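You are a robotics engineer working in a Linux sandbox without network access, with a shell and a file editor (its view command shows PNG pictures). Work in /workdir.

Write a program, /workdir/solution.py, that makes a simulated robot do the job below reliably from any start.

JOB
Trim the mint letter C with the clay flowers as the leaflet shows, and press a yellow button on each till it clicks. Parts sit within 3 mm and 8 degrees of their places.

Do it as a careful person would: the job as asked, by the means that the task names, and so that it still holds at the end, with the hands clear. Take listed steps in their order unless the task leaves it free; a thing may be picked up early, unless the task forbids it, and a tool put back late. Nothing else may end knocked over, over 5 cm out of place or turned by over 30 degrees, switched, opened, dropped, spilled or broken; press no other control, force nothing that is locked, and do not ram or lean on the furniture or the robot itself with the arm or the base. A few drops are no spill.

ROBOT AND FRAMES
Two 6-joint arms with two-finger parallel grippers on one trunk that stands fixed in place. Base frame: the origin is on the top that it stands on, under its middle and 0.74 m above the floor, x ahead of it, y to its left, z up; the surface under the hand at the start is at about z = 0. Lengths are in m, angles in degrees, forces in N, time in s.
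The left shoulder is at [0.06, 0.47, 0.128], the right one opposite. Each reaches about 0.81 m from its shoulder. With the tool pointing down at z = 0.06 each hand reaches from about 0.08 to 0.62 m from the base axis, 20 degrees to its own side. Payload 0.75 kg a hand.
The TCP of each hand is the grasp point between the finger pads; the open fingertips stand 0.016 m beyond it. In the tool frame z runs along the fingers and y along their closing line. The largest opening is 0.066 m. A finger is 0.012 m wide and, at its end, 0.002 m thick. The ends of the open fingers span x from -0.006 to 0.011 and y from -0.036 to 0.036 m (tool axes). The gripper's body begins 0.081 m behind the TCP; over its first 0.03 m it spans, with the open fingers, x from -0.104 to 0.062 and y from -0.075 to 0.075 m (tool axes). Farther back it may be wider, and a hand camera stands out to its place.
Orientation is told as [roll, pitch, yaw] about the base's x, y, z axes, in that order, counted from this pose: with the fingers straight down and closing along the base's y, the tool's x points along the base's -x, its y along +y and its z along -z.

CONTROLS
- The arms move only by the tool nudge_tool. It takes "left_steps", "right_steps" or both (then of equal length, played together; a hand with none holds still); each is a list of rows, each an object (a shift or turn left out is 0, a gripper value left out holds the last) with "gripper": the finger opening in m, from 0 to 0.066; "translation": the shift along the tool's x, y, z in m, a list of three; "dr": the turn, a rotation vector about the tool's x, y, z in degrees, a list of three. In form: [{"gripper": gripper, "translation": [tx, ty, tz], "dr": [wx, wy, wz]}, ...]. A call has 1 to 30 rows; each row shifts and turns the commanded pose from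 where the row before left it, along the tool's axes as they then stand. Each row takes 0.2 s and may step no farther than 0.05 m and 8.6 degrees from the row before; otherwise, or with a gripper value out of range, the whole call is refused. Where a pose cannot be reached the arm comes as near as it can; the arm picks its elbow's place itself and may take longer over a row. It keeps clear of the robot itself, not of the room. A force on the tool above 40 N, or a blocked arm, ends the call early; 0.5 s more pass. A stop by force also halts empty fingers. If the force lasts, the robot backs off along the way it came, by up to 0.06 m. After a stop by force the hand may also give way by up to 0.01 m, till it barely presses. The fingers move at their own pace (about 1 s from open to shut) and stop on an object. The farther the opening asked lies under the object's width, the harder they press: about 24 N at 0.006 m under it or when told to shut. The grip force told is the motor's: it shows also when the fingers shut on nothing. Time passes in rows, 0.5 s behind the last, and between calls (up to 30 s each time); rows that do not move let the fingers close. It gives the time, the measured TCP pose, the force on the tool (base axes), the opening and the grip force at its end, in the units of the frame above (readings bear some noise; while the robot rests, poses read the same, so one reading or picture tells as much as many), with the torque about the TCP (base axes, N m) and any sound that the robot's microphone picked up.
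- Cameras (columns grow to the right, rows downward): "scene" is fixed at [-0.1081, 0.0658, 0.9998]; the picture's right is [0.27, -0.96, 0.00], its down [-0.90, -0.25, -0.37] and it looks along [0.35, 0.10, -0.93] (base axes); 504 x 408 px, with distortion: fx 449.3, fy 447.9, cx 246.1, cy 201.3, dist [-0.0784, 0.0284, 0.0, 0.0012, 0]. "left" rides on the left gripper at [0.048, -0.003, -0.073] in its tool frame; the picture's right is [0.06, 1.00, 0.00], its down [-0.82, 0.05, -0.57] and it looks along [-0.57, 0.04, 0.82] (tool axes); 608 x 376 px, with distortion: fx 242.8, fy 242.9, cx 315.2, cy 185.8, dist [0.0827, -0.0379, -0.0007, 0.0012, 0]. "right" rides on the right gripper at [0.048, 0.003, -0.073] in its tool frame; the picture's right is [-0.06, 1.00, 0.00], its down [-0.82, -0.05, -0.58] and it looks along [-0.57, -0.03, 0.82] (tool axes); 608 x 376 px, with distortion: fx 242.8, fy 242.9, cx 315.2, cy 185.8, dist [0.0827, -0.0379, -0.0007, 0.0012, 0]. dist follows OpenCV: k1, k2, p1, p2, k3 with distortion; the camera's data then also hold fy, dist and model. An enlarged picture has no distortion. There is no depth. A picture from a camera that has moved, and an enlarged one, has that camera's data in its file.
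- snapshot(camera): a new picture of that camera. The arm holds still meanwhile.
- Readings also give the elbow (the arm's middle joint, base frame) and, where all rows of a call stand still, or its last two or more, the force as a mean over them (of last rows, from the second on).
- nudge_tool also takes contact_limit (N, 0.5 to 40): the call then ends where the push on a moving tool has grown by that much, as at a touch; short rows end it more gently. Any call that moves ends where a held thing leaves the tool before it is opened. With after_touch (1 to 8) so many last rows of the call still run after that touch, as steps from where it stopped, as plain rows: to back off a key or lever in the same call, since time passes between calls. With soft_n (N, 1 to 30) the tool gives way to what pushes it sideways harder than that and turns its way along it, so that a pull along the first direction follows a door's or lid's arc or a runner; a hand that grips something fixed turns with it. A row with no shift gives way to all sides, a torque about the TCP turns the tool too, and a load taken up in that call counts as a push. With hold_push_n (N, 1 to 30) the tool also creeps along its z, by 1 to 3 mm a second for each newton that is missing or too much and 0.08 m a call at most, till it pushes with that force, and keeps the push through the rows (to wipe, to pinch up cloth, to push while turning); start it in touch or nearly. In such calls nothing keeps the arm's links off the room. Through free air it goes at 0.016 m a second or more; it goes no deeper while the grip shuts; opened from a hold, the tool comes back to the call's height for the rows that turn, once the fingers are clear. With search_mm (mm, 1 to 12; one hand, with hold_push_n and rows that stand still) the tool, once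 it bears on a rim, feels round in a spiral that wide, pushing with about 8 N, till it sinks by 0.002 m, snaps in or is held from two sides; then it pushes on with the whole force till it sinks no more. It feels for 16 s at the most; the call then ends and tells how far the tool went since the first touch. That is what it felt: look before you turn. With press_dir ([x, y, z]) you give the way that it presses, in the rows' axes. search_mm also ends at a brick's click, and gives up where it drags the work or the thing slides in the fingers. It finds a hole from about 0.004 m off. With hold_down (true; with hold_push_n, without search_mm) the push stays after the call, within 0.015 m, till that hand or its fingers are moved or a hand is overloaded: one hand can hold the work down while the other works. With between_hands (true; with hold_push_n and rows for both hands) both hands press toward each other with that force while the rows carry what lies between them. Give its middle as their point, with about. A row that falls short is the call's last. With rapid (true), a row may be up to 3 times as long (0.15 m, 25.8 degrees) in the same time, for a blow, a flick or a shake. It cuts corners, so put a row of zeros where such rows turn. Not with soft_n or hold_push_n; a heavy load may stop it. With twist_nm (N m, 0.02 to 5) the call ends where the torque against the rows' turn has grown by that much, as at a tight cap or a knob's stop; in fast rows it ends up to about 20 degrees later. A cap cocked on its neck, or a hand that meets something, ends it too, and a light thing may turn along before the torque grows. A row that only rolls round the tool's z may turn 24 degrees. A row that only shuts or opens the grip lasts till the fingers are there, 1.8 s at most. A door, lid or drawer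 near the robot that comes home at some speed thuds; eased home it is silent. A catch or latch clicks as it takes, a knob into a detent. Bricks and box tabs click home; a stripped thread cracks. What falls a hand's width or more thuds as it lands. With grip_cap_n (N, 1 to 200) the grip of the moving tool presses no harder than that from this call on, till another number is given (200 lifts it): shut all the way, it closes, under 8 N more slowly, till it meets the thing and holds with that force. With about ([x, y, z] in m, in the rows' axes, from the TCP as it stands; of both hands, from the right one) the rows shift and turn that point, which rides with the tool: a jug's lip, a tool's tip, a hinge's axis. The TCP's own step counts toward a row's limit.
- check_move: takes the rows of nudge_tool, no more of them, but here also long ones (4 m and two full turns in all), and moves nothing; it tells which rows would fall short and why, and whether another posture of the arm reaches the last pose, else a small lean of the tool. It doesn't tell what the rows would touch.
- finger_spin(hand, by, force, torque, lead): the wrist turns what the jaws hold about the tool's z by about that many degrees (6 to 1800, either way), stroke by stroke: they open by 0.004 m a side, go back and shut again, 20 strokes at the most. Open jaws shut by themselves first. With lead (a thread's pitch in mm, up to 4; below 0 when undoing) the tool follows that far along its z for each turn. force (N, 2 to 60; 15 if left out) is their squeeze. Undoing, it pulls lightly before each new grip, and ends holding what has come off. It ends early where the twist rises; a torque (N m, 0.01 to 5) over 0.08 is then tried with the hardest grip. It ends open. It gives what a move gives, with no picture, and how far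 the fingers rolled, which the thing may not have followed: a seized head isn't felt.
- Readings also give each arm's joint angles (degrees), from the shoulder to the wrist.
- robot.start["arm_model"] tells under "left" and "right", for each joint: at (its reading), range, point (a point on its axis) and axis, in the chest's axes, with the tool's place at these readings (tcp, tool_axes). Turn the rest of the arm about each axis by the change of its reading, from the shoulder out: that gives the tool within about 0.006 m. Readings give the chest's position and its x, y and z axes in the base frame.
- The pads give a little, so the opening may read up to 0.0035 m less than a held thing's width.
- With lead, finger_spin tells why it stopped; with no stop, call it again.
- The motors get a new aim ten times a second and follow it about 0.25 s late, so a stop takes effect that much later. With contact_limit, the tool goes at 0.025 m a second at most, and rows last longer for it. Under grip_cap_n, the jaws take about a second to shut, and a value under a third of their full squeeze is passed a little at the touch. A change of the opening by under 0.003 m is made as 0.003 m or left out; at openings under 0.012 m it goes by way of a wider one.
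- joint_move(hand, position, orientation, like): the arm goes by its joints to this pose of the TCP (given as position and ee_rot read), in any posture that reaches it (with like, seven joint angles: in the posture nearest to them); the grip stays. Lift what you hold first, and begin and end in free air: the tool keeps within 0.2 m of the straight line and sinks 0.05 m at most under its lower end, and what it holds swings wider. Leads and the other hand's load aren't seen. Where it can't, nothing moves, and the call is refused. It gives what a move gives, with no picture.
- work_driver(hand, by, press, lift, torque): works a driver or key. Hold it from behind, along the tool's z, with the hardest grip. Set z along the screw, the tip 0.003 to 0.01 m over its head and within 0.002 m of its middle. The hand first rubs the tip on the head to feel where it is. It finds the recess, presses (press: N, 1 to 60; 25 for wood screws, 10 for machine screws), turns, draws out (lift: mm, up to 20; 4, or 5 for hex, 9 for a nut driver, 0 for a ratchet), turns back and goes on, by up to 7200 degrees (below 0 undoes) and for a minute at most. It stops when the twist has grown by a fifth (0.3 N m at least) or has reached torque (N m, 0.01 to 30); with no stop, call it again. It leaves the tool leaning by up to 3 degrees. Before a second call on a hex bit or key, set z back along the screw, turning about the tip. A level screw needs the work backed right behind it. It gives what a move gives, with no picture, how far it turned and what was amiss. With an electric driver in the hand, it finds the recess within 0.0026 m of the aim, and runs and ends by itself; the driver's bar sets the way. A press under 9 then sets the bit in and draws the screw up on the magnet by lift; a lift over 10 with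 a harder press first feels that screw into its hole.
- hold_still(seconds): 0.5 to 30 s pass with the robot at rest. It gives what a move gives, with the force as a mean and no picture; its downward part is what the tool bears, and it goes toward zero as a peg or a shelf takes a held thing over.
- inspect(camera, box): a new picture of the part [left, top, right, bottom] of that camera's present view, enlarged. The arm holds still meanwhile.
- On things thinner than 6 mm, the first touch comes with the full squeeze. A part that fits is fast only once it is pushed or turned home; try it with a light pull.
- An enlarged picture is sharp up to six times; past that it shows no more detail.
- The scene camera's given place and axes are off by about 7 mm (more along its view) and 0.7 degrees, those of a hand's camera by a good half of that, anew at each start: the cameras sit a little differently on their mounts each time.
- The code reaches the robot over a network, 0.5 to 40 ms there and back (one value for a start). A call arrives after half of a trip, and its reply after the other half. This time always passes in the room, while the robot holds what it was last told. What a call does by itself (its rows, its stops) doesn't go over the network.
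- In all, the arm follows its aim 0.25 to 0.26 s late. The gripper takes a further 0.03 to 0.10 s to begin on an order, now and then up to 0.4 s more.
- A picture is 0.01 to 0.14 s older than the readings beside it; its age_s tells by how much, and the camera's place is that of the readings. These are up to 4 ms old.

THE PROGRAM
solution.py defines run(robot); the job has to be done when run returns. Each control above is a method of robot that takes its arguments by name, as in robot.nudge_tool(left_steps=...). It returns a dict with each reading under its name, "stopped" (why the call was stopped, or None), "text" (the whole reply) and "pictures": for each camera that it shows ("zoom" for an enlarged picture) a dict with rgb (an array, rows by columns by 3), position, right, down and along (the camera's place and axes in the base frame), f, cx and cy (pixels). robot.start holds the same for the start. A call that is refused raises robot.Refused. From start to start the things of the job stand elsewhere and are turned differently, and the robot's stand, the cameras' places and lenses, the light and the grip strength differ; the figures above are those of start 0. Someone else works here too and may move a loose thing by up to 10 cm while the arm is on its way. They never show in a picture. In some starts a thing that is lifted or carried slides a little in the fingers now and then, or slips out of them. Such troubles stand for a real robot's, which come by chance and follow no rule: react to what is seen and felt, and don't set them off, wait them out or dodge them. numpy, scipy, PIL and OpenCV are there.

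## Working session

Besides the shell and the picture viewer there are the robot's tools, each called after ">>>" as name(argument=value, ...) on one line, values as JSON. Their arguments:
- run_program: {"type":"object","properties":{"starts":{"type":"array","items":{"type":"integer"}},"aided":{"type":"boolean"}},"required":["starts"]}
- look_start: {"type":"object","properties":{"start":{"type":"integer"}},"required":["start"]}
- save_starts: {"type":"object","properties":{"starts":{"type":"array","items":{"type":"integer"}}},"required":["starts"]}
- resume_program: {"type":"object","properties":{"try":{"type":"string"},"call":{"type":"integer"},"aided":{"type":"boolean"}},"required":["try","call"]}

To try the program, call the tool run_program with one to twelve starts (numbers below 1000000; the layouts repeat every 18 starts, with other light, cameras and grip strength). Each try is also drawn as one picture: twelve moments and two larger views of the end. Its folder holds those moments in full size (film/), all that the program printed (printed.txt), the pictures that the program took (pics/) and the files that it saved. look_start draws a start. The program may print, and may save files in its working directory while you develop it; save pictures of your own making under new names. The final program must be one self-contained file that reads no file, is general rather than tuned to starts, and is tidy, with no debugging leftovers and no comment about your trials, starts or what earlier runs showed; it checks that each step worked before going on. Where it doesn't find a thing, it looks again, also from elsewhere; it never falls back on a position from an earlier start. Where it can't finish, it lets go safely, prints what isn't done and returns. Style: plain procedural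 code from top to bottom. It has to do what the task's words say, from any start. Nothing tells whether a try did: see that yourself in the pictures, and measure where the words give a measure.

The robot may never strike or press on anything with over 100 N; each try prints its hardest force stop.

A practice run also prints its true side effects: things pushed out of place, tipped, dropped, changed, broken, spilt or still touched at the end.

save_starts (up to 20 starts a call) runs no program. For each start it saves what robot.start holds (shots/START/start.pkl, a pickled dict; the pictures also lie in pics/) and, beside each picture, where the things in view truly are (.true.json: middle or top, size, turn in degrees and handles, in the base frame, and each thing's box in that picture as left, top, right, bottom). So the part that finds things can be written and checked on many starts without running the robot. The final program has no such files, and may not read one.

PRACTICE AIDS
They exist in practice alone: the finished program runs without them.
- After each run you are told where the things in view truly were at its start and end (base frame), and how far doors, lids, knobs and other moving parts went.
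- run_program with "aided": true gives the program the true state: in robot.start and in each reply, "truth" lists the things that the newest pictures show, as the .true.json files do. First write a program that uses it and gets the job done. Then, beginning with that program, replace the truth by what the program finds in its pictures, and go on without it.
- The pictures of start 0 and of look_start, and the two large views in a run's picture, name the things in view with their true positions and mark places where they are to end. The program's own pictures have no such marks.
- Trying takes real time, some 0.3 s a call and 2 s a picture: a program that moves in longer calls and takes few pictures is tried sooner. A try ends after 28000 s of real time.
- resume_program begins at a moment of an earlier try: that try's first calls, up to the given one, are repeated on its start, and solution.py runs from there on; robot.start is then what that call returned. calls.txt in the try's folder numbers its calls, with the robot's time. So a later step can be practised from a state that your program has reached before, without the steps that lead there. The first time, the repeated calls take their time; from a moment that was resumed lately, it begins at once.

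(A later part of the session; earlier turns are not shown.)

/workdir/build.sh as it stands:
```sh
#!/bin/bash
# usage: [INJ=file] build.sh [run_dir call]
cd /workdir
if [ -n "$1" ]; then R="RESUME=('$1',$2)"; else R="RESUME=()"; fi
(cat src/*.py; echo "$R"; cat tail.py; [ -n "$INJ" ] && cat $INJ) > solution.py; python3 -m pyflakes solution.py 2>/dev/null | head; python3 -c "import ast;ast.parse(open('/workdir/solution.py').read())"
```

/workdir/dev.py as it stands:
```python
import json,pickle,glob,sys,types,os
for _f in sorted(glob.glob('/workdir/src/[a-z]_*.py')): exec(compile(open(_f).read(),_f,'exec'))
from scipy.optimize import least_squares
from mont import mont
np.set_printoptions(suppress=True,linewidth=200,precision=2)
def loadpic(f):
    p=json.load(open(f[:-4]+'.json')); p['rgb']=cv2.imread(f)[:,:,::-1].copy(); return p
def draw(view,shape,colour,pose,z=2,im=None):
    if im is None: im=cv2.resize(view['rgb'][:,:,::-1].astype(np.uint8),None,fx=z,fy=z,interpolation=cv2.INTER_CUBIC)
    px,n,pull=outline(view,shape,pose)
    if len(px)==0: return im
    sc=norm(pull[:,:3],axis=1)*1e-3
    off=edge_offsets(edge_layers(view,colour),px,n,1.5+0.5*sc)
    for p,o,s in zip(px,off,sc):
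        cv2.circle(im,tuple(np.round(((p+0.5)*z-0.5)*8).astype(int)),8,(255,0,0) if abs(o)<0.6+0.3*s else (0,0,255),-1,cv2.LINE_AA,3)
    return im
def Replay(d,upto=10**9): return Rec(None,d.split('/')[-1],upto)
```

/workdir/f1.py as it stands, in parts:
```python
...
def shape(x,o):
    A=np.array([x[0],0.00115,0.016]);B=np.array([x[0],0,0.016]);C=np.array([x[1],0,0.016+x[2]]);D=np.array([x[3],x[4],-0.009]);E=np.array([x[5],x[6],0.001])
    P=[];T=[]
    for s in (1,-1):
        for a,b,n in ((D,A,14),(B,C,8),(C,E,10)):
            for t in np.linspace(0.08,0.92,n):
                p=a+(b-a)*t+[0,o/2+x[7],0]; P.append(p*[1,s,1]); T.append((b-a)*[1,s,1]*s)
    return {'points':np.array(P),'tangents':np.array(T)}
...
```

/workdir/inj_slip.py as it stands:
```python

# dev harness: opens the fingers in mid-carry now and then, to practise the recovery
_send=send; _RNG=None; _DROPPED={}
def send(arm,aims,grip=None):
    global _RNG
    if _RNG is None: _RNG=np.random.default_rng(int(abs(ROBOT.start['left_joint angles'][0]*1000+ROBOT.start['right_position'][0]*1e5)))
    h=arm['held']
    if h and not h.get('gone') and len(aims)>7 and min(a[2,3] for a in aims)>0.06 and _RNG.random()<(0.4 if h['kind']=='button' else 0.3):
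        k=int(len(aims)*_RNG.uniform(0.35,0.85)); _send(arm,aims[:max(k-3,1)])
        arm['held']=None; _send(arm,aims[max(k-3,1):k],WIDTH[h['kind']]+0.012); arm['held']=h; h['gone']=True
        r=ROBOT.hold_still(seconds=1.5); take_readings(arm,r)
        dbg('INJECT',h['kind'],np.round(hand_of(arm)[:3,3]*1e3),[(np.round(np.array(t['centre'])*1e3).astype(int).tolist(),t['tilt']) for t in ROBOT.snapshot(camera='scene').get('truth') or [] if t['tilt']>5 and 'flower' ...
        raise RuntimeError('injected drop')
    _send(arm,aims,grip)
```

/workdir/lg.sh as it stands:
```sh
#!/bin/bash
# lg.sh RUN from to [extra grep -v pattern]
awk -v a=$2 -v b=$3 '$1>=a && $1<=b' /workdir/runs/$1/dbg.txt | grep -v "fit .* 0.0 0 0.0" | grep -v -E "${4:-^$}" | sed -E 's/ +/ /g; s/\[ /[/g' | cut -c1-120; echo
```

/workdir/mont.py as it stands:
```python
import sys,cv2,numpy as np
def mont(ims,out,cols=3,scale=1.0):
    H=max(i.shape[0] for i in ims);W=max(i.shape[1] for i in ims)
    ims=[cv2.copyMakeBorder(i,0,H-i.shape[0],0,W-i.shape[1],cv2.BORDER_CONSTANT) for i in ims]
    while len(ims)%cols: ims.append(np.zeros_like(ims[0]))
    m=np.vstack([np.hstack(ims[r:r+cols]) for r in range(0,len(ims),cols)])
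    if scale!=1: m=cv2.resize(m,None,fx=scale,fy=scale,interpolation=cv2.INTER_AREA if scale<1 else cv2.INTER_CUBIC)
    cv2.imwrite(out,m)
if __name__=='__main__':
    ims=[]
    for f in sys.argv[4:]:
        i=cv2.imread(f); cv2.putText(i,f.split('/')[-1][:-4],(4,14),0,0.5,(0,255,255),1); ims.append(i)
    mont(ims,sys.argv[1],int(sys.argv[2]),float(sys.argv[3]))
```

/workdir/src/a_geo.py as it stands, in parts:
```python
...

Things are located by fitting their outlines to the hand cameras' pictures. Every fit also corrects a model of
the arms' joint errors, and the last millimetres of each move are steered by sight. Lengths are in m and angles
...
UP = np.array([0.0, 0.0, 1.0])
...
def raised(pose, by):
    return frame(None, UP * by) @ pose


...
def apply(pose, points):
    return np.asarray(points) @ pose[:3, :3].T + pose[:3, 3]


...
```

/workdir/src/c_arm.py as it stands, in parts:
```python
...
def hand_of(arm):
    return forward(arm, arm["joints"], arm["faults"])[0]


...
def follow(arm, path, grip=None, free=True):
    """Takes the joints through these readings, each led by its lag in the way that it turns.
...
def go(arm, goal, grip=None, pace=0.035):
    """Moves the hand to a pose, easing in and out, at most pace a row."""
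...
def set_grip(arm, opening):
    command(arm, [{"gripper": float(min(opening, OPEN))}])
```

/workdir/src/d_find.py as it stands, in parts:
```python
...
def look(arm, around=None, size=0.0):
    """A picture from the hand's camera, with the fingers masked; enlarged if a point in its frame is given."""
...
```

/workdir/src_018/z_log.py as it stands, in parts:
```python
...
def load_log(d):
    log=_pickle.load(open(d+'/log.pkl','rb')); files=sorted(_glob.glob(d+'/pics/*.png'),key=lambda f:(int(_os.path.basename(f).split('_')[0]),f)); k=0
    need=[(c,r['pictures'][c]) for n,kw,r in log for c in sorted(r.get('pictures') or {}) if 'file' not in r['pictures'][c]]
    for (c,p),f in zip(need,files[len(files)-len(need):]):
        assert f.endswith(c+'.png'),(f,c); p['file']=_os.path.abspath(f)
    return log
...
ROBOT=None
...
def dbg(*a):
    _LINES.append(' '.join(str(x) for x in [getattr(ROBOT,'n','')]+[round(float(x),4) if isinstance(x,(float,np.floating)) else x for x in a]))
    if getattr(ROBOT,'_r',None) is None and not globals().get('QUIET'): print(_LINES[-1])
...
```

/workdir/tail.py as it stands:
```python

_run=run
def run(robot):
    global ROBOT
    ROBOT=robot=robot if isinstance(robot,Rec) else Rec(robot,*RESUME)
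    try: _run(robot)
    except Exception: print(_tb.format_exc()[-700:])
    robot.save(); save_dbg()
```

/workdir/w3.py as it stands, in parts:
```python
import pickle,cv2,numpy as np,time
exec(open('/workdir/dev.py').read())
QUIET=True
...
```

>>> run_program(starts=[0,2,17,6], aided=true)

```text
start 0: the program ran to its end; ended at 1848 s after 1203 calls; force stops 0; side effects: none; picture: runs/020_start0/film.png
truly, at the start (base frame, m): pegged cee letter middle [0.35, 0.059, 0.024], turned -90.0 degrees; large clay flower middle [0.285, -0.233, 0.005], turned 111.0 degrees; small clay flower middle [0.429, 0.267, 0.005], turned 32.0 degrees; large clay flower middle [0.182, 0.059, 0.005], turned -80.0 degrees; small clay flower middle [0.313, -0.133, 0.005], turned 3.0 degrees; large clay flower middle [0.079, -0.195, 0.005], turned -42.0 degrees; small clay flower middle [0.197, 0.373, 0.005], turned 74.0 degrees; flower button middle [0.294, -0.059, 0.007], turned 125.0 degrees; flower button middle [0.434, 0.391, 0.007], turned 96.0 degrees; flower button middle [0.486, 0.036, 0.007], turned -67.0 degrees; flower button middle [0.408, -0.086, 0.007], turned 137.0 degrees; flower button middle [0.511, -0.199, 0.007], turned -127.0 degrees; flower button middle [0.341, 0.161, 0.007], turned -3.0 degrees; leaflet middle [0.619, 0.056, 0.133], turned -92.0 degrees
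truly, at the end (base frame, m): pegged cee letter middle [0.353, 0.063, 0.024], turned -90.0 degrees; large clay flower middle [0.406, 0.018, 0.036], turned -61.0 degrees; small clay flower middle [0.423, 0.067, 0.036], turned 27.0 degrees; large clay flower middle [0.381, 0.103, 0.036], turned 0.0 degrees; small clay flower middle [0.326, 0.103, 0.036], turned 30.0 degrees; large clay flower middle [0.284, 0.068, 0.036], turned 149.0 degrees; small clay flower middle [0.3, 0.019, 0.036], turned -90.0 degrees; flower button middle [0.284, 0.069, 0.047], turned 66.0 degrees; flower button middle [0.382, 0.103, 0.047], turned -32.0 degrees; flower button middle [0.423, 0.068, 0.047], turned -143.0 degrees; flower button middle [0.3, 0.018, 0.047], turned -135.0 degrees; flower button middle [0.407, 0.017, 0.047], turned -111.0 degrees; flower button middle [0.326, 0.104, 0.047], turned 22.0 degrees
Mishap: injected drop
Mishap: injected drop
Mishap: the yellow button doesn't lie right in the fingers
Mishap: the peg can't be reached with this grip
Mishap: injected drop
Mishap: injected drop
Mishap: injected drop
Mishap: injected drop
Mishap: the yellow button was lost from sight
Mishap: injected drop
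Mishap: injected drop
Mishap: injected drop
Mishap: the yellow button was lost from sight
Mishap: injected drop
Mishap: injected drop

start 2: the program ran to its end; ended at 1815 s after 1253 calls; force stops 0; side effects: none; picture: runs/020_start2/film.png
truly, at the start (base frame, m): pegged cee letter middle [0.264, -0.025, 0.024], turned -91.0 degrees; large clay flower middle [0.184, -0.303, 0.005], turned -112.0 degrees; small clay flower middle [0.223, 0.093, 0.005], turned -73.0 degrees; large clay flower middle [0.111, 0.048, 0.005], turned 39.0 degrees; small clay flower middle [0.416, -0.201, 0.005], turned -55.0 degrees; large clay flower middle [0.17, -0.214, 0.005], turned -8.0 degrees; small clay flower middle [0.079, -0.071, 0.005], turned -152.0 degrees; flower button middle [0.122, 0.25, 0.007], turned 162.0 degrees; flower button middle [0.276, 0.208, 0.007], turned 61.0 degrees; flower button middle [0.17, 0.152, 0.007], turned -110.0 degrees; flower button middle [0.108, -0.019, 0.007], turned -50.0 degrees; flower button middle [0.102, -0.274, 0.007], turned 154.0 degrees; flower button middle [0.111, -0.19, 0.007], turned -39.0 degrees; leaflet middle [0.559, 0.024, 0.133], turned -89.0 degrees
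truly, at the end (base frame, m): pegged cee letter middle [0.259, -0.013, 0.024], turned -89.0 degrees; large clay flower middle [0.314, -0.057, 0.036], turned 151.0 degrees; small clay flower middle [0.328, -0.006, 0.036], turned -29.0 degrees; large clay flower middle [0.286, 0.028, 0.036], turned 61.0 degrees; small clay flower middle [0.231, 0.027, 0.036], turned -59.0 degrees; large clay flower middle [0.19, -0.008, 0.036], turned 120.0 degrees; small clay flower middle [0.207, -0.058, 0.036], turned -59.0 degrees; flower button middle [0.19, -0.009, 0.047], turned 177.0 degrees; flower button middle [0.231, 0.028, 0.047], turned -109.0 degrees; flower button middle [0.286, 0.029, 0.047], turned 37.0 degrees; flower button middle [0.329, -0.006, 0.047], turned -150.0 degrees; flower button middle [0.092, -0.106, 0.007], turned 2.0 degrees; flower button middle [0.207, -0.059, 0.047], turned 83.0 degrees
Mishap: injected drop
Mishap: injected drop
Mishap: injected drop
Mishap: injected drop
Mishap: injected drop
Mishap: injected drop
Mishap: the small purple flower was lost from sight
Mishap: the small purple flower was lost from sight
Mishap: the small purple flower was lost from sight
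Mishap: the small purple flower was lost from sight
Mishap: the small purple flower was lost from sight
Mishap: the small purple flower was lost from sight
Mishap: the small purple flower was lost from sight
Mishap: the small purple flower was lost from sight
Mishap: the small purple flower was lost from sight
Mishap: the small purple flower was lost from sight
Mishap: the fingers could not be brought round the small purple flower
Mishap: the small purple flower was lost from sight
Mishap: injected drop
Mishap: injected drop
Mishap: the right arm was stopped: stopped in row 27 (right hand): the held thing left the tool; the commanded pose is now the measured one
Mishap: injected drop
Mishap: injected drop
Mishap: injected drop
Mishap: injected drop
Mishap: injected drop
Not done: the yellow button on peg 1 from the letter's upper end.

start 17: the program ran to its end; ended at 1506 s after 1068 calls; force stops 0; side effects: none; picture: runs/020_start17/film.png
truly, at the start (base frame, m): pegged cee letter middle [0.351, -0.089, 0.024], turned -100.0 degrees; large clay flower middle [0.379, -0.427, 0.005], turned 104.0 degrees; small clay flower middle [0.379, 0.163, 0.005], turned -12.0 degrees; large clay flower middle [0.065, 0.122, 0.005], turned -20.0 degrees; small clay flower middle [0.152, -0.105, 0.005], turned 118.0 degrees; large clay flower middle [0.308, -0.3, 0.005], turned -24.0 degrees; small clay flower middle [0.214, 0.242, 0.005], turned 79.0 degrees; flower button middle [0.181, 0.177, 0.007], turned 61.0 degrees; flower button middle [0.222, 0.056, 0.007], turned 118.0 degrees; flower button middle [0.092, -0.033, 0.007], turned -76.0 degrees; flower button middle [0.218, -0.231, 0.007], turned -70.0 degrees; flower button middle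 [0.232, -0.31, 0.007], turned 111.0 degrees; flower button middle [0.183, -0.208, 0.007], turned 9.0 degrees; leaflet middle [0.605, -0.138, 0.133], turned -92.0 degrees
truly, at the end (base frame, m): pegged cee letter middle [0.351, -0.09, 0.024], turned -98.0 degrees; large clay flower middle [0.398, -0.142, 0.036], turned 52.0 degrees; small clay flower middle [0.42, -0.094, 0.036], turned 81.0 degrees; large clay flower middle [0.384, -0.053, 0.036], turned -157.0 degrees; small clay flower middle [0.33, -0.046, 0.036], turned 143.0 degrees; large clay flower middle [0.284, -0.075, 0.036], turned 82.0 degrees; small clay flower middle [0.292, -0.127, 0.036], turned 22.0 degrees; flower button middle [0.384, -0.053, 0.047], turned -123.0 degrees; flower button middle [0.329, -0.046, 0.047], turned 134.0 degrees; flower button middle [0.283, -0.075, 0.047], turned 107.0 degrees; flower button middle [0.292, -0.127, 0.047], turned 83.0 degrees; flower button middle [0.398, -0.142, 0.047], turned 15.0 degrees; flower button middle [0.421, -0.094, 0.047], turned -68.0 degrees
Mishap: injected drop
Mishap: injected drop
Mishap: injected drop
Mishap: injected drop
Mishap: injected drop
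Mishap: injected drop
Mishap: injected drop
Mishap: the yellow button doesn't lie right in the fingers
Mishap: the peg can't be reached with this grip
Mishap: injected drop
Mishap: injected drop

start 6: the program ran to its end; ended at 2036 s after 1433 calls; force stops 0; side effects: none; picture: runs/020_start6/film.png
truly, at the start (base frame, m): pegged cee letter middle [0.364, -0.01, 0.024], turned -90.0 degrees; large clay flower middle [0.47, -0.359, 0.005], turned 106.0 degrees; small clay flower middle [0.216, -0.066, 0.005], turned -173.0 degrees; large clay flower middle [0.351, 0.129, 0.005], turned 170.0 degrees; small clay flower middle [0.284, -0.223, 0.005], turned 21.0 degrees; large clay flower middle [0.172, -0.305, 0.005], turned 1.0 degrees; small clay flower middle [0.456, 0.137, 0.005], turned -172.0 degrees; flower button middle [0.394, 0.238, 0.007], turned 177.0 degrees; flower button middle [0.163, 0.164, 0.007], turned 62.0 degrees; flower button middle [0.507, 0.027, 0.007], turned 149.0 degrees; flower button middle [0.197, 0.064, 0.007], turned 85.0 degrees; flower button middle [0.415, -0.205, 0.007], turned 125.0 degrees; flower button middle [0.345, -0.176, 0.007], turned 11.0 degrees; leaflet middle [0.641, -0.066, 0.133], turned -88.0 degrees
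truly, at the end (base frame, m): pegged cee letter middle [0.313, 0.033, 0.024], turned -89.0 degrees; large clay flower middle [0.367, -0.01, 0.036], turned 120.0 degrees; small clay flower middle [0.382, 0.041, 0.036], turned -89.0 degrees; large clay flower middle [0.339, 0.074, 0.036], turned -177.0 degrees; small clay flower middle [0.284, 0.073, 0.036], turned 91.0 degrees; large clay flower middle [0.243, 0.037, 0.036], turned -178.0 degrees; small clay flower middle [0.261, -0.013, 0.036], turned -118.0 degrees; flower button middle [0.284, 0.073, 0.047], turned 11.0 degrees; flower button middle [0.339, 0.075, 0.047], turned -24.0 degrees; flower button middle [0.243, 0.037, 0.047], turned 69.0 degrees; flower button middle [0.382, 0.04, 0.047], turned 140.0 degrees; flower button middle [0.367, -0.01, 0.047], turned 28.0 degrees; flower button middle [0.26, -0.013, 0.047], turned -149.0 degrees
Mishap: injected drop
Mishap: the letter is not where it was seen
Mishap: injected drop
Mishap: injected drop
Mishap: injected drop
Mishap: injected drop
Mishap: the fingers could not be brought round the small pink flower
Mishap: injected drop
Mishap: injected drop
Mishap: injected drop
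Mishap: injected drop
Mishap: injected drop
Mishap: injected drop
Mishap: injected drop
Mishap: injected drop
Mishap: injected drop
Mishap: injected drop
Mishap: injected drop
```

```bash
cd /workdir; python3 summ.py 020_start0 020_start2 020_start17 020_start6 | cut -c1-230
```

```text
== 020_start0
38 p4 lpi 66,-197 r 24 |..G Mmmmmmmm s
93 p2 lpu 166,56 l 8 |..G Mmmm s
136 p0 lwh 274,-234 r 32 |..G Mmmmm s
185 p5 spu 179,372 l 16 |..G Mmm s
224 p3 swh 300,-133 r -32 |..G Mmm s
267 p1 spi 410,266 l -16 |..G Mmm s s s s s s s
327 p2 bye 420,394 l 8 |..G INJ[] s s S(365 1.0 -1.34 -0.98 -0.12 | -0.28 -0.1  -0.56) s s s
377 p2 bye 384,300 l -8 |.....G INJ[([387,251,7],180)] s s s s s s
431 p2 bye 381,249 l 16 | RIGHT(178 [378 252 2] left -32)...Ghh <<445 the yellow button doesn't lie right in the fingers>> <<447 the peg can't be reached with this grip>> down INJ[] s s s s s s
482 p2 bye 278,106^ l -16 |..G Mm F8! s
516 p3 bye 329,159 l 8 |...G INJ[] s s s s s
562 p3 bye 328,149 l 16 |....G Mmmmm F8! s
609 p1 bye 475,34 l 16 |.....G Mmm F8 F12! s
654 p4 bye 286,-60 r 24 |..G INJ[] s s s
694 p4 bye 269,-17 r -24 |...G Mmmmm F8! s
737 p0 bye 398,-87 r 32 |..G INJ[([410,-17,8],90)] s s
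772 p0 bye 400,-14 r -32 | <<782 the yellow button was lost from sight>> s s
792 p0 bye 499,-198 r 24 |..G Mmm F8! s
838 p5 bye 360,117^ l -24 |
842 p5 bye 396,-11 r 32 | RIGHT(90 [400 -16 2] right -32)...G down
866 p5 bye 190,-20 r 16 |..G INJ[([253,-7,7],180)] s
897 p5 bye 242,-8 r 24 | RIGHT(178 [244 -8 2] right -32)...G down
922 p5 bye 190,-20 l -8 | RIGHT(112 [190 -19 2] left -32)........G down
956 p5 bye 190,-20 l -8 | RIGHT(180 [180 -16 0] right -32).....G down INJ[([120,-15,8],90)] s
997 p5 bye 109,-14 r 24 | RIGHT(88 [110 -15 0] right -32)...G down INJ[([214,-13,7],180)] s
1029 p5 bye 205,-14 l -8 | RIGHT(180 [205 -12 1] right 32)...G down
1052 p5 bye 190,-20 l -8 | RIGHT(112 [192 -21 -3] left -32) <<1062 the yellow button was lost from sight>> s
1070 p5 bye 199,-21 l -8 | RIGHT(120 [199 -22 2] left -32)......G down
1098 p5 bye 190,-20 l -8 | RIGHT(180 [176 -20 0] right 32)..G down INJ[([272,-22,8],90)] s
1127 p5 bye 262,-24 r 16 | RIGHT(96 [263 -22 1] left 32)...G down INJ[] S(1160 0.96 -1.05  1.49  0.97 | -1.63 -2.62  1.02)
1160 p5 bye 212,-47 l -16 |...G Mmmmm F8! s
== 020_start2
39 p4 lpi 168,-216 r 0 |..G INJ[]
68 p4 lpi 181,-139 r 8 |...G Mmmmm s
114 p2 lpu 105,48 l 16 |..G Mmm s
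154 p0 lwh 180,-306 r 8 |...G Mmmm s
199 p5 spu 75,-72 r 16 |...G INJ[]
229 p5 spu 208,-67^ r -24 |.....G INJ[]
266 p5 spu 272,-26 r -32 |...G INJ[([270,-29,5],180)]
299 p5 spu 266,-27 r -16 |......G INJ[([233,-56,36],180)]
333 p5 spu 231,-55^ r 0 |...G INJ[([247,-50,17],90)]
361 p5 spu 245,-46^ r 8 | RIGHT(90 [245 -48 15] right 8) <<368 the small purple flower was lost from sight>>
374 p5 spu 244,-45^ r 8 | RIGHT(93 [244 -46 18] right -8) <<381 the small purple flower was lost from sight>>
387 p5 spu 245,-47^ r 8 | RIGHT(88 [245 -48 9] right 0) <<394 the small purple flower was lost from sight>>
400 p5 spu 244,-46^ r 16 | RIGHT(87 [244 -48 24] right 32) <<408 the small purple flower was lost from sight>>
414 p5 spu 244,-45^ r 16 | RIGHT(86 [244 -48 21] left 32) <<423 the small purple flower was lost from sight>>
435 p5 spu 242,-46^ r 16 | RIGHT(87 [243 -48 20] right 0) <<442 the small purple flower was lost from sight>>
448 p5 spu 244,-46^ r 16 | RIGHT(86 [243 -48 20] right 16) <<456 the small purple flower was lost from sight>>
462 p5 spu 244,-46^ r 24 | RIGHT(72 [243 -49 17] left -16) <<469 the small purple flower was lost from sight>>
483 p5 spu 245,-47^ r 24 | RIGHT(73 [245 -48 20] left 0) <<491 the small purple flower was lost from sight>>
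503 p5 spu 241,-46^ r 24 | RIGHT(72 [243 -48 19] left 8) <<513 the small purple flower was lost from sight>>
525 p5 spu 243,-47^ r 24 | RIGHT(95 [242 -50 6] left -16)......... <<552 the fingers could not be brought round the small purple flower>>
565 p5 spu 248,-50^ r 24 | RIGHT(70 [245 -51 13] right 24).. <<579 the small purple flower was lost from sight>>
585 p5 spu 247,-51^ r -8 | RIGHT(88 [247 -52 14] right -16).......G down
618 p5 spu 150,60 l -24 |..G INJ[([98,-21,12],28)]
646 p5 spu 95,-22 r 24 | RIGHT(26 [ 95 -21 7] left 16)..G down INJ[]
674 p5 spu 106,-1 r 16 |...G <<695 the right arm was stopped: stopped in row 27 (right hand): the held th>>
702 p5 spu 219,-36^ l -16 |....G Mmmm s
749 p3 swh 413,-201 r -16 |..G INJ[]
775 p3 swh 361,-111 r -8 |..G Mmmmm s
820 p1 spi 214,91 l -16 |.........G Mmmm s s s s s s s
903 p3 bye 115,248 l 8 |..G INJ[] s s S(945 0.97  0.77  1.46 -0.41 |  0.36 -0.57 -0.63) s s s
960 p3 bye 270,210 l 0 |..G Mm F8! s
995 p2 bye 164,154 l 8 |......G Mmm F8! s
1037 p4 bye 243,102 l 8 |..G Mmmmm F8! s
1078 p1 bye 77,-27 r -24 |......G Mmmmm F8! s
1127 p5 bye 110,-192 r 0 |...G INJ[] s s
1161 p5 bye 159,-84 r 16 |..G Mm F8! s
1192 p0 bye 96,-275 r 8 |...G INJ[] s
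1221 p0 bye 56,-123 r -8 |....G INJ[] down
== 020_start17
38 p4 lpi 295,-306 r 0 |..G Mmm s
77 p2 lpu 57,118 l 32 |..G INJ[]
113 p2 lpu 231,-20 r -16 |...G INJ[([286,-24,23],65)]
141 p2 lpu 277,-27^ l -32 |
161 p2 lpu 278,-27^ r -24 | RIGHT(64 [279 -26 19] left -32).........G down
197 p2 lpu 180,-30 r -8 |.....G Mmmmmm s
252 p0 lwh 364,-437 r 0 |..G Mmm s
290 p5 spu 206,238 l 16 relay |..G down INJ[]
317 p5 spu 217,168 l -8 relay |..G down
340 p5 spu 180,-30 r 0 |..G Mmm s
380 p3 swh 141,-112 r -8 |.....G Mmmm s
427 p1 spi 371,160 l 8 relay |......G down
457 p1 spi 180,-30 r -8 |....G Mmm s s s s s s s
520 p3 bye 175,174 l 24 |...G INJ[] s s s s s s
568 p3 bye 220,58 r -16 |..G Mmm F8! s
605 p2 bye 284,11 r -16 |..G INJ[] s s s s s
649 p2 bye 368,-45^ r -8 | RIGHT(1 [368 -45 41] left -32)...G down
671 p2 bye 200,10 r -8 |...G INJ[] s s s s s
721 p2 bye 269,-4 r -24 |..G Mmmm F8! s
758 p4 bye 81,-33 r 24 |..G Mmm F8! s
792 p1 bye 170,-213 r -16 |..G INJ[([377,-101,7],180)] s s s
828 p1 bye 374,-100 r 32 | RIGHT(179 [ 374 -100 1] right 32)..G down
849 p1 bye 200,10 r -8 | RIGHT(109 [200 10 2] left -32)..Ghh <<863 the yellow button doesn't lie right in the fingers>> <<865 the peg can't be reached with this grip>> down INJ[] s s s
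888 p1 bye 86,51 r 32 |..G INJ[] s s s
928 p1 bye 243,29 r -24 |...G Mmmmm F8! s
970 p5 bye 212,-227 r 0 |......G Mmm F8! s
1012 p0 bye 218,-318 r 8 |...G Mmmmmmmm F8! s
== 020_start6
38 p4 lpi 171,-304 r 16 |...G INJ[]
68 p4 lpi 251,-141 r 24 |...G <<90 the letter is not where it was seen>> INJ[([321,-59,5],180)]
125 p4 lpi 325,-55 r -24 |....G Mmm s
180 p2 lpu 353,131 l 16 |..G Mmm s
220 p0 lwh 471,-358 r 24 |..G Mmmm s
262 p5 spu 459,140 l -16 |...G INJ[([243,39,36],180)]
297 p5 spu 450,133 l 16 |..G Mmmmm s
344 p3 swh 285,-221 r -24 |......G INJ[([243,39,36],180)]
383 p3 swh 305,-154 r 32 |...G Mmmm s
428 p1 spi 217,-65 r -32 |..G INJ[([243,39,36],180)]
457 p1 spi 329,13 l -24 |......... <<487 the fingers could not be brought round the small pink flower>>
496 p1 spi 332,13 l 16 |...G INJ[([246,39,36],180)]
526 p1 spi 251,176 l -16 |..G Mmmm s s s S(578 0.97  0.1  -0.11 -0.62 | 0.25 0.04 5.85) s s s
592 p3 bye 399,240 l 0 |...G Mmmmm F8! s
637 p2 bye 167,167 l 8 |..G INJ[([246,39,36],180),([247,107,8],90)] s s S(674 0.96  0.32  0.52 -0.68 |  0.55 -0.16  5.81) s s
683 p2 bye 251,112 l -16 | RIGHT(90 [251 112 3] left 24)...G down INJ[([246,39,36],180),([7,264,8],90)] s s S(732 1.0 0.62 0.75 0.14 |  0.13 -0.11  6.18) S(735 0.97 -0.06  0.31 -0.22 | 0.78 0.47 5.95) s s
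755 p0 lwh 371,-10^ l -32 |..G Mmm s s s s s s
817 p2 bye 6,278 l 8 | RIGHT(86 [ 13 268 4] left 32).....G down INJ[([246,39,36],180)] s s s s
876 p4 lpi 249,42^ l -24 |...G Mm s s s s s s
934 p2 bye 163,132 l 8 |...G Mmmm F8! s
976 p4 bye 199,65 l 8 |.....G INJ[([244,39,36],180),([192,59,8],90)] s s s S(1024 0.96 -1.08 -0.06 -1.95 |  1.81  0.04 -0.73)
1024 p4 bye 196,62 l -8 | RIGHT(89 [196 63 2] left -32)......G down
1052 p4 bye 511,25 l -32 |...G Mm F8! s
1087 p1 bye 180,-50 l -16 |..G Mmm F8! s
1121 p5 bye 344,-176 r 8 |...G INJ[([243,39,36],180)] s s
1160 p5 bye 311,-77 r 16 |..G INJ[([243,39,36],180)] s s
1198 p5 bye 330,-30 r -8 |..G INJ[([243,39,36],180)] s s
1233 p5 bye 310,-21 r 32 |...G INJ[([243,39,36],180)] s s
1272 p5 bye 208,-85 r 24 |....G INJ[([243,39,36],180)] s s
1311 p5 bye 237,-46 r 8 |..G Mmmm F8! s
1351 p0 bye 418,-206 r 24 |..G INJ[([242,37,36],180)] s
1379 p0 bye 415,-205 r -24 |....G Mmmmmmmm F8! s
```

```bash
cd /workdir; ./lg.sh 020_start0 897 962 "short|fit|steer"; ./lg.sh 020_start0 431 448 "short|fit l|fit s|steer"; cat > w7.py <<'E'
import sys
exec(open('/workdir/dev.py').read())
ims=[]
for spec in sys.argv[1:]:
    d,r=spec.split(':'); log=load_log('runs/'+d); lo,hi=map(int,r.split('-'))
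    for n in range(lo,hi+1):
        p=(log[n][2].get('pictures') or {}).get('zoom')
        if p:
            i=cv2.imread(p['file']); h,w=i.shape[:2]; i=cv2.resize(i[:,w//2-h//2:w//2+h//2],(240,240))
            t=[(t['tilt'],round(t['centre'][2]*1e3)) for t in log[n][2].get('truth') or [] if 'button' in t['name']]
            cv2.putText(i,f"{n} {t}",(4,16),0,0.5,(0,255,255),1); ims.append(i)
mont(ims,'v/a.png',6,1)
E
python3 w7.py 020_start0:899-962 020_start0:433-446
```

```text
897 sits (5, 'small', 'purple') 0.96 92 [0.07 -1.19 -0.11] [-1.03 -1.38 -0.04]
897 PLAN (5, 'button', 'yellow') [242. -8. -0.] right 24.0 None
902 study button [(np.float64(1.23), 180, 178, 15), (np.float64(1.15), 130, 178, 15), (np.float64(1.06), 130, 170, 15)]
902 round [('button', 'yellow', [244.0, -8.0, 2.0], True)]
902 RIGHT 178 [244. -8. 2.] right -32
908 pick [243.34 -7.66 13.28] [1.22 -1.22 -4.68] [0.43 -0.97 -0.23]
910 pick [243.59 -7.69 13.49] [-0.98 -0.44 -1. ] [0.81 -0.77 0.1 ]
912 pick [243.41 -7.78 13.02] [-0.92 0.57 -0.29] [1.15 -1.2 0.39]
913 grip 0.015 True
914 held 1.0 29 [-0.65 -0.6 -0.5 ] [-0.49 0.24 1.68] 3 0.015
915 down [190. -20.] 151.2588 -119.2588
922 PLAN (5, 'button', 'yellow') [190. -20. 0.] left -8.0 None
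927 study button [(np.float64(1.0), 90, 112, 11), (np.float64(0.98), 130, 113, 11), (np.float64(0.73), 90, 93, 9)]
927 round [('button', 'yellow', [190.0, -19.0, 2.0], True)]
927 RIGHT 112 [190. -19. 2.] left -32
932 pick [191.87 -23.21 10.42] [-0.08 0.58 -9.33] [0.92 -3.79 -6.92]
934 pick [191.95 -23.5 10.34] [1.15 -2.28 1.77] [-0.62 -4.67 -7.28]
936 pick [194.92 -21.78 9.92] [1.22 0.35 2. ] [-1.17 -1.13 0.02]
938 pick [198.17 -20.31 9.95] [3.4 -0.24 2.32] [-2.03 -0.79 1.59]
940 pick [200.41 -19.63 9.97] [1.62 0.34 1.46] [-1.75 0.03 3.15]
942 pick [202.16 -19.07 9.86] [1.43 -0.04 1.84] [-1.7 -0.86 1.99]
944 pick [203.96 -18.2 9.96] [1.87 -0.13 1.29] [-1.72 -1.14 2.01]
946 pick [205.79 -17.52 9.97] [1.33 0.04 1.23] [-1.46 -1.64 1.62]
947 grip 0.015 True
948 held 0.94 29 [-0.54 2.06 0.05] [0.86 -1.5 0.14] 4 0.015
949 down [190. -20.] 80.5356 -48.5356
956 PLAN (5, 'button', 'yellow') [190. -20. 0.] left -8.0 None
960 study button [(np.float64(1.25), 180, 180, 13), (np.float64(1.2), 130, 178, 14), (np.float64(1.2), 130, 179, 13)]
960 round [('button', 'yellow', [180.0, -16.0, 0.0], True)]
960 RIGHT 180 [180. -16. 0.] right -32

431 sits (1, 'small', 'pink') 0.96 92 [0.04 0.94 -0.74] [2.06 0.36 -0.05]
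431 PLAN (2, 'button', 'yellow') [381. 249. 2.] left 16.0 None
434 study button [(np.float64(1.25), 180, 178, 16), (np.float64(1.2), 130, 145, 15), (np.float64(0.91), 130, 175, 15)]
434 round [('button', 'yellow', [378.0, 252.0, 2.0], True)]
434 RIGHT 178 [378. 252. 2.] left -32
437 fit button 1.0 56 0.3
439 fit button 1.0 56 0.4
439 pick [376.64 254.54 13.2 ] [-0.64 -1.06 -5.29] [-2.03 -0.4 -0.41]
441 fit button 0.86 48 5.5
441 pick [376.31 254.53 13.05] [2.45 0.4 1.09] [-3.42 -1.88 0.01]
443 fit button 0.75 42 22.5
443 pick [377.27 252.6 12.56] [-0.12 -0.46 0.8 ] [13.8 4.13 -0.85]
444 grip 0.0152 True
445 held 0.65 22 [-0.15 -2.75 0.82] [2.95 1.93 0.93] 22 0.0152
445 held 0.63 22 [0. -7.23 2.47] [10.58 -0.53 -3.49] 5 0.0152
445 MISHAP the yellow button doesn't lie right in the fingers
447 MISHAP the peg can't be reached with this grip
```

View /workdir/v/a.png

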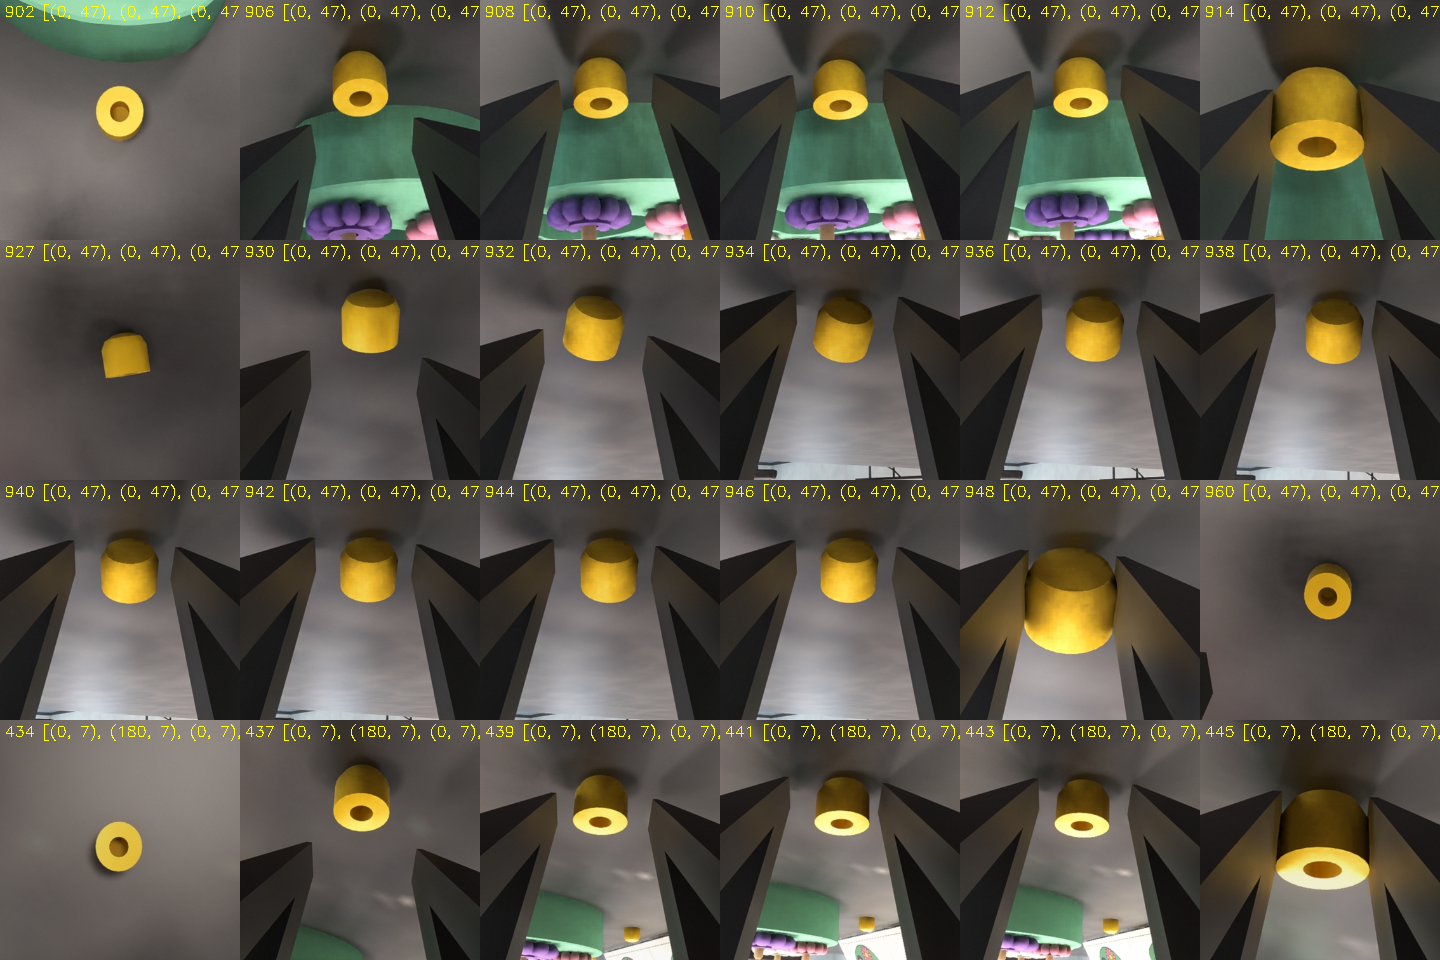

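```bash
cd /workdir; cat inj_slip.py > inj_t.py; cat >> inj_t.py <<'E'
_let_go=let_go
def let_go(arm):
    if ROBOT.n<948: return _let_go(arm)
    p=apply(arm['held']['pose'],0.005*UP)
    look(arm,p,0.07); follow(arm,[arm['joints']]); look(arm,p,0.07); arm['held']=None
    for w in (0.0145,0.018,0.026): set_grip(arm,w); look(arm,p,0.07); dbg('F',ROBOT.last[arm['hand']+'_force'],hand_of(arm)[:3,3]*1e3)
    for _ in range(2): go(arm,raised(hand_of(arm),0.017),pace=0.015); look(arm,p*1.15,0.1)
    raise KeyError
E
INJ=inj_t.py ./build.sh 020_start0 948
```

```text
(no output)
```

>>> resume_program(try="020_start0", call=948, aided=true)

```text
start 0: the program ran to its end; ended at 1456 s after 18 calls; force stops 0; side effects: none; picture: runs/021_start0/film.png
truly, at the start (base frame, m): pegged cee letter middle [0.35, 0.059, 0.024], turned -90.0 degrees; large clay flower middle [0.285, -0.233, 0.005], turned 111.0 degrees; small clay flower middle [0.429, 0.267, 0.005], turned 32.0 degrees; large clay flower middle [0.182, 0.059, 0.005], turned -80.0 degrees; small clay flower middle [0.313, -0.133, 0.005], turned 3.0 degrees; large clay flower middle [0.079, -0.195, 0.005], turned -42.0 degrees; small clay flower middle [0.197, 0.373, 0.005], turned 74.0 degrees; flower button middle [0.294, -0.059, 0.007], turned 125.0 degrees; flower button middle [0.434, 0.391, 0.007], turned 96.0 degrees; flower button middle [0.486, 0.036, 0.007], turned -67.0 degrees; flower button middle [0.408, -0.086, 0.007], turned 137.0 degrees; flower button middle [0.511, -0.199, 0.007], turned -127.0 degrees; flower button middle [0.341, 0.161, 0.007], turned -3.0 degrees; leaflet middle [0.619, 0.056, 0.133], turned -92.0 degrees
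truly, at the end (base frame, m): pegged cee letter middle [0.349, 0.059, 0.024], turned -90.0 degrees; small clay flower middle [0.419, 0.064, 0.036], turned 27.0 degrees; large clay flower middle [0.377, 0.099, 0.036], turned 0.0 degrees; small clay flower middle [0.322, 0.099, 0.036], turned 30.0 degrees; large clay flower middle [0.28, 0.064, 0.036], turned 149.0 degrees; flower button middle [0.28, 0.065, 0.047], turned 66.0 degrees; flower button middle [0.378, 0.099, 0.047], turned -32.0 degrees; flower button middle [0.419, 0.064, 0.047], turned -143.0 degrees; flower button middle [0.203, -0.016, 0.008], turned 87.0 degrees; flower button middle [0.322, 0.1, 0.047], turned 22.0 degrees; leaflet middle [0.619, 0.056, 0.133], turned -92.0 degrees
Mishap: injected drop
Mishap: injected drop
Mishap: the yellow button doesn't lie right in the fingers
Mishap: the peg can't be reached with this grip
Mishap: injected drop
Mishap: injected drop
Mishap: injected drop
Mishap: injected drop
Mishap: the yellow button was lost from sight
Mishap: injected drop
Traceback (most recent call last):
  File "solution.py", line 1512, in run
    try: _run(robot)
         ~~~~^^^^^^^
  File "solution.py", line 1454, in run
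    stage(job)
    ~~~~~^^^^^
  File "solution.py", line 1433, in do_steps
    fetch(job, step)
    ~~~~~^^^^^^^^^^^
  File "solution.py", line 1358, in fetch
    set_down(job, arm, spot)
    ~~~~~~~~^^^^^^^^^^^^^^^^
  File "solution.py", line 1221, in set_down
    let_go(arm)
    ~~~~~~^^^^^
  File "solution.py", line 1536, in let_go
    raise KeyError
KeyError
```

```bash
cd /workdir; tail -16 runs/021_start0/dbg.txt | cut -c1-150; python3 - <<'E'
exec(open('/workdir/dev.py').read())
fs=sorted(glob.glob('runs/021_start0/pics/*zoom.png'),key=lambda f:int(os.path.basename(f).split('_')[0]))[-7:]
mont([cv2.imread(f) for f in fs],'v/a.png',4,0.6)
log=pickle.load(open('runs/021_start0/log.pkl','rb'))
for n,(a,k,r) in enumerate(log):
    if n>945 and r.get('pictures'): print(n,[(t['centre'],t['tilt']) for t in r['truth'] if 'button' in t['name'] and t['centre'][2]<0.04])
E
```

```text
946 fit button 0.98 55 0.1
946 pick [205.79 -17.52   9.97] [1.33 0.04 1.23] [-1.46 -1.64  1.62]
947 grip 0.015 True
948 held 0.94 29 [-0.54  2.06  0.05] [ 0.86 -1.5   0.14] 4 0.015
949 short left 4 [ 0.03 -0.05 -0.14 -0.54  0.19  0.72] [ 0. -8. -0.] 
949 down [190. -20.] 80.5356 -48.5356
950 short left 4 [ 0.12 -0.09  0.24 -0.51 -0.31  0.4 ] [ 2. -8.  1.] 
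951 short left 14 [ 0.22 -1.4   0.88  1.38 -0.29 -1.14] [  6. -12.  -1.] 
952 short left 4 [-0.28 -0.47  0.2   1.19 -0.22 -1.44] [-7. 13. -2.] 
953 short left 5 [ 0.71  0.23  0.07  0.93 -0.12 -1.09] [ 11. -11.   6.] 
955 short left 1 [-0.07  0.1  -0.16  0.07  0.13 -0.04] [-6.  9. -0.] 
958 F [-3.4, 7.3, 0.8] [195.74 -16.79  10.12]
960 F [4.0, -8.2, 1.1] [196.47 -16.51   8.36]
962 F [6.4, -12.8, 1.3] [196.88 -16.1    7.56]
963 short left 4 [-0.16 -0.79  0.25  0.58 -0.08 -0.39] [  6. -10.  -1.] 
965 short left 4 [-0.16 -0.25 -0.2   0.3   0.37 -0.07] [  9. -17.   0.] 
946 [([0.211, -0.015, 0.008], 117)]
948 [([0.209, -0.016, 0.008], 115)]
954 [([0.207, -0.017, 0.01], 55)]
956 [([0.207, -0.017, 0.01], 56)]
958 [([0.207, -0.017, 0.01], 56)]
960 [([0.203, -0.017, 0.008], 90)]
962 [([0.203, -0.018, 0.008], 90)]
964 [([0.203, -0.016, 0.008], 90)]
966 [([0.203, -0.016, 0.008], 90)]
```

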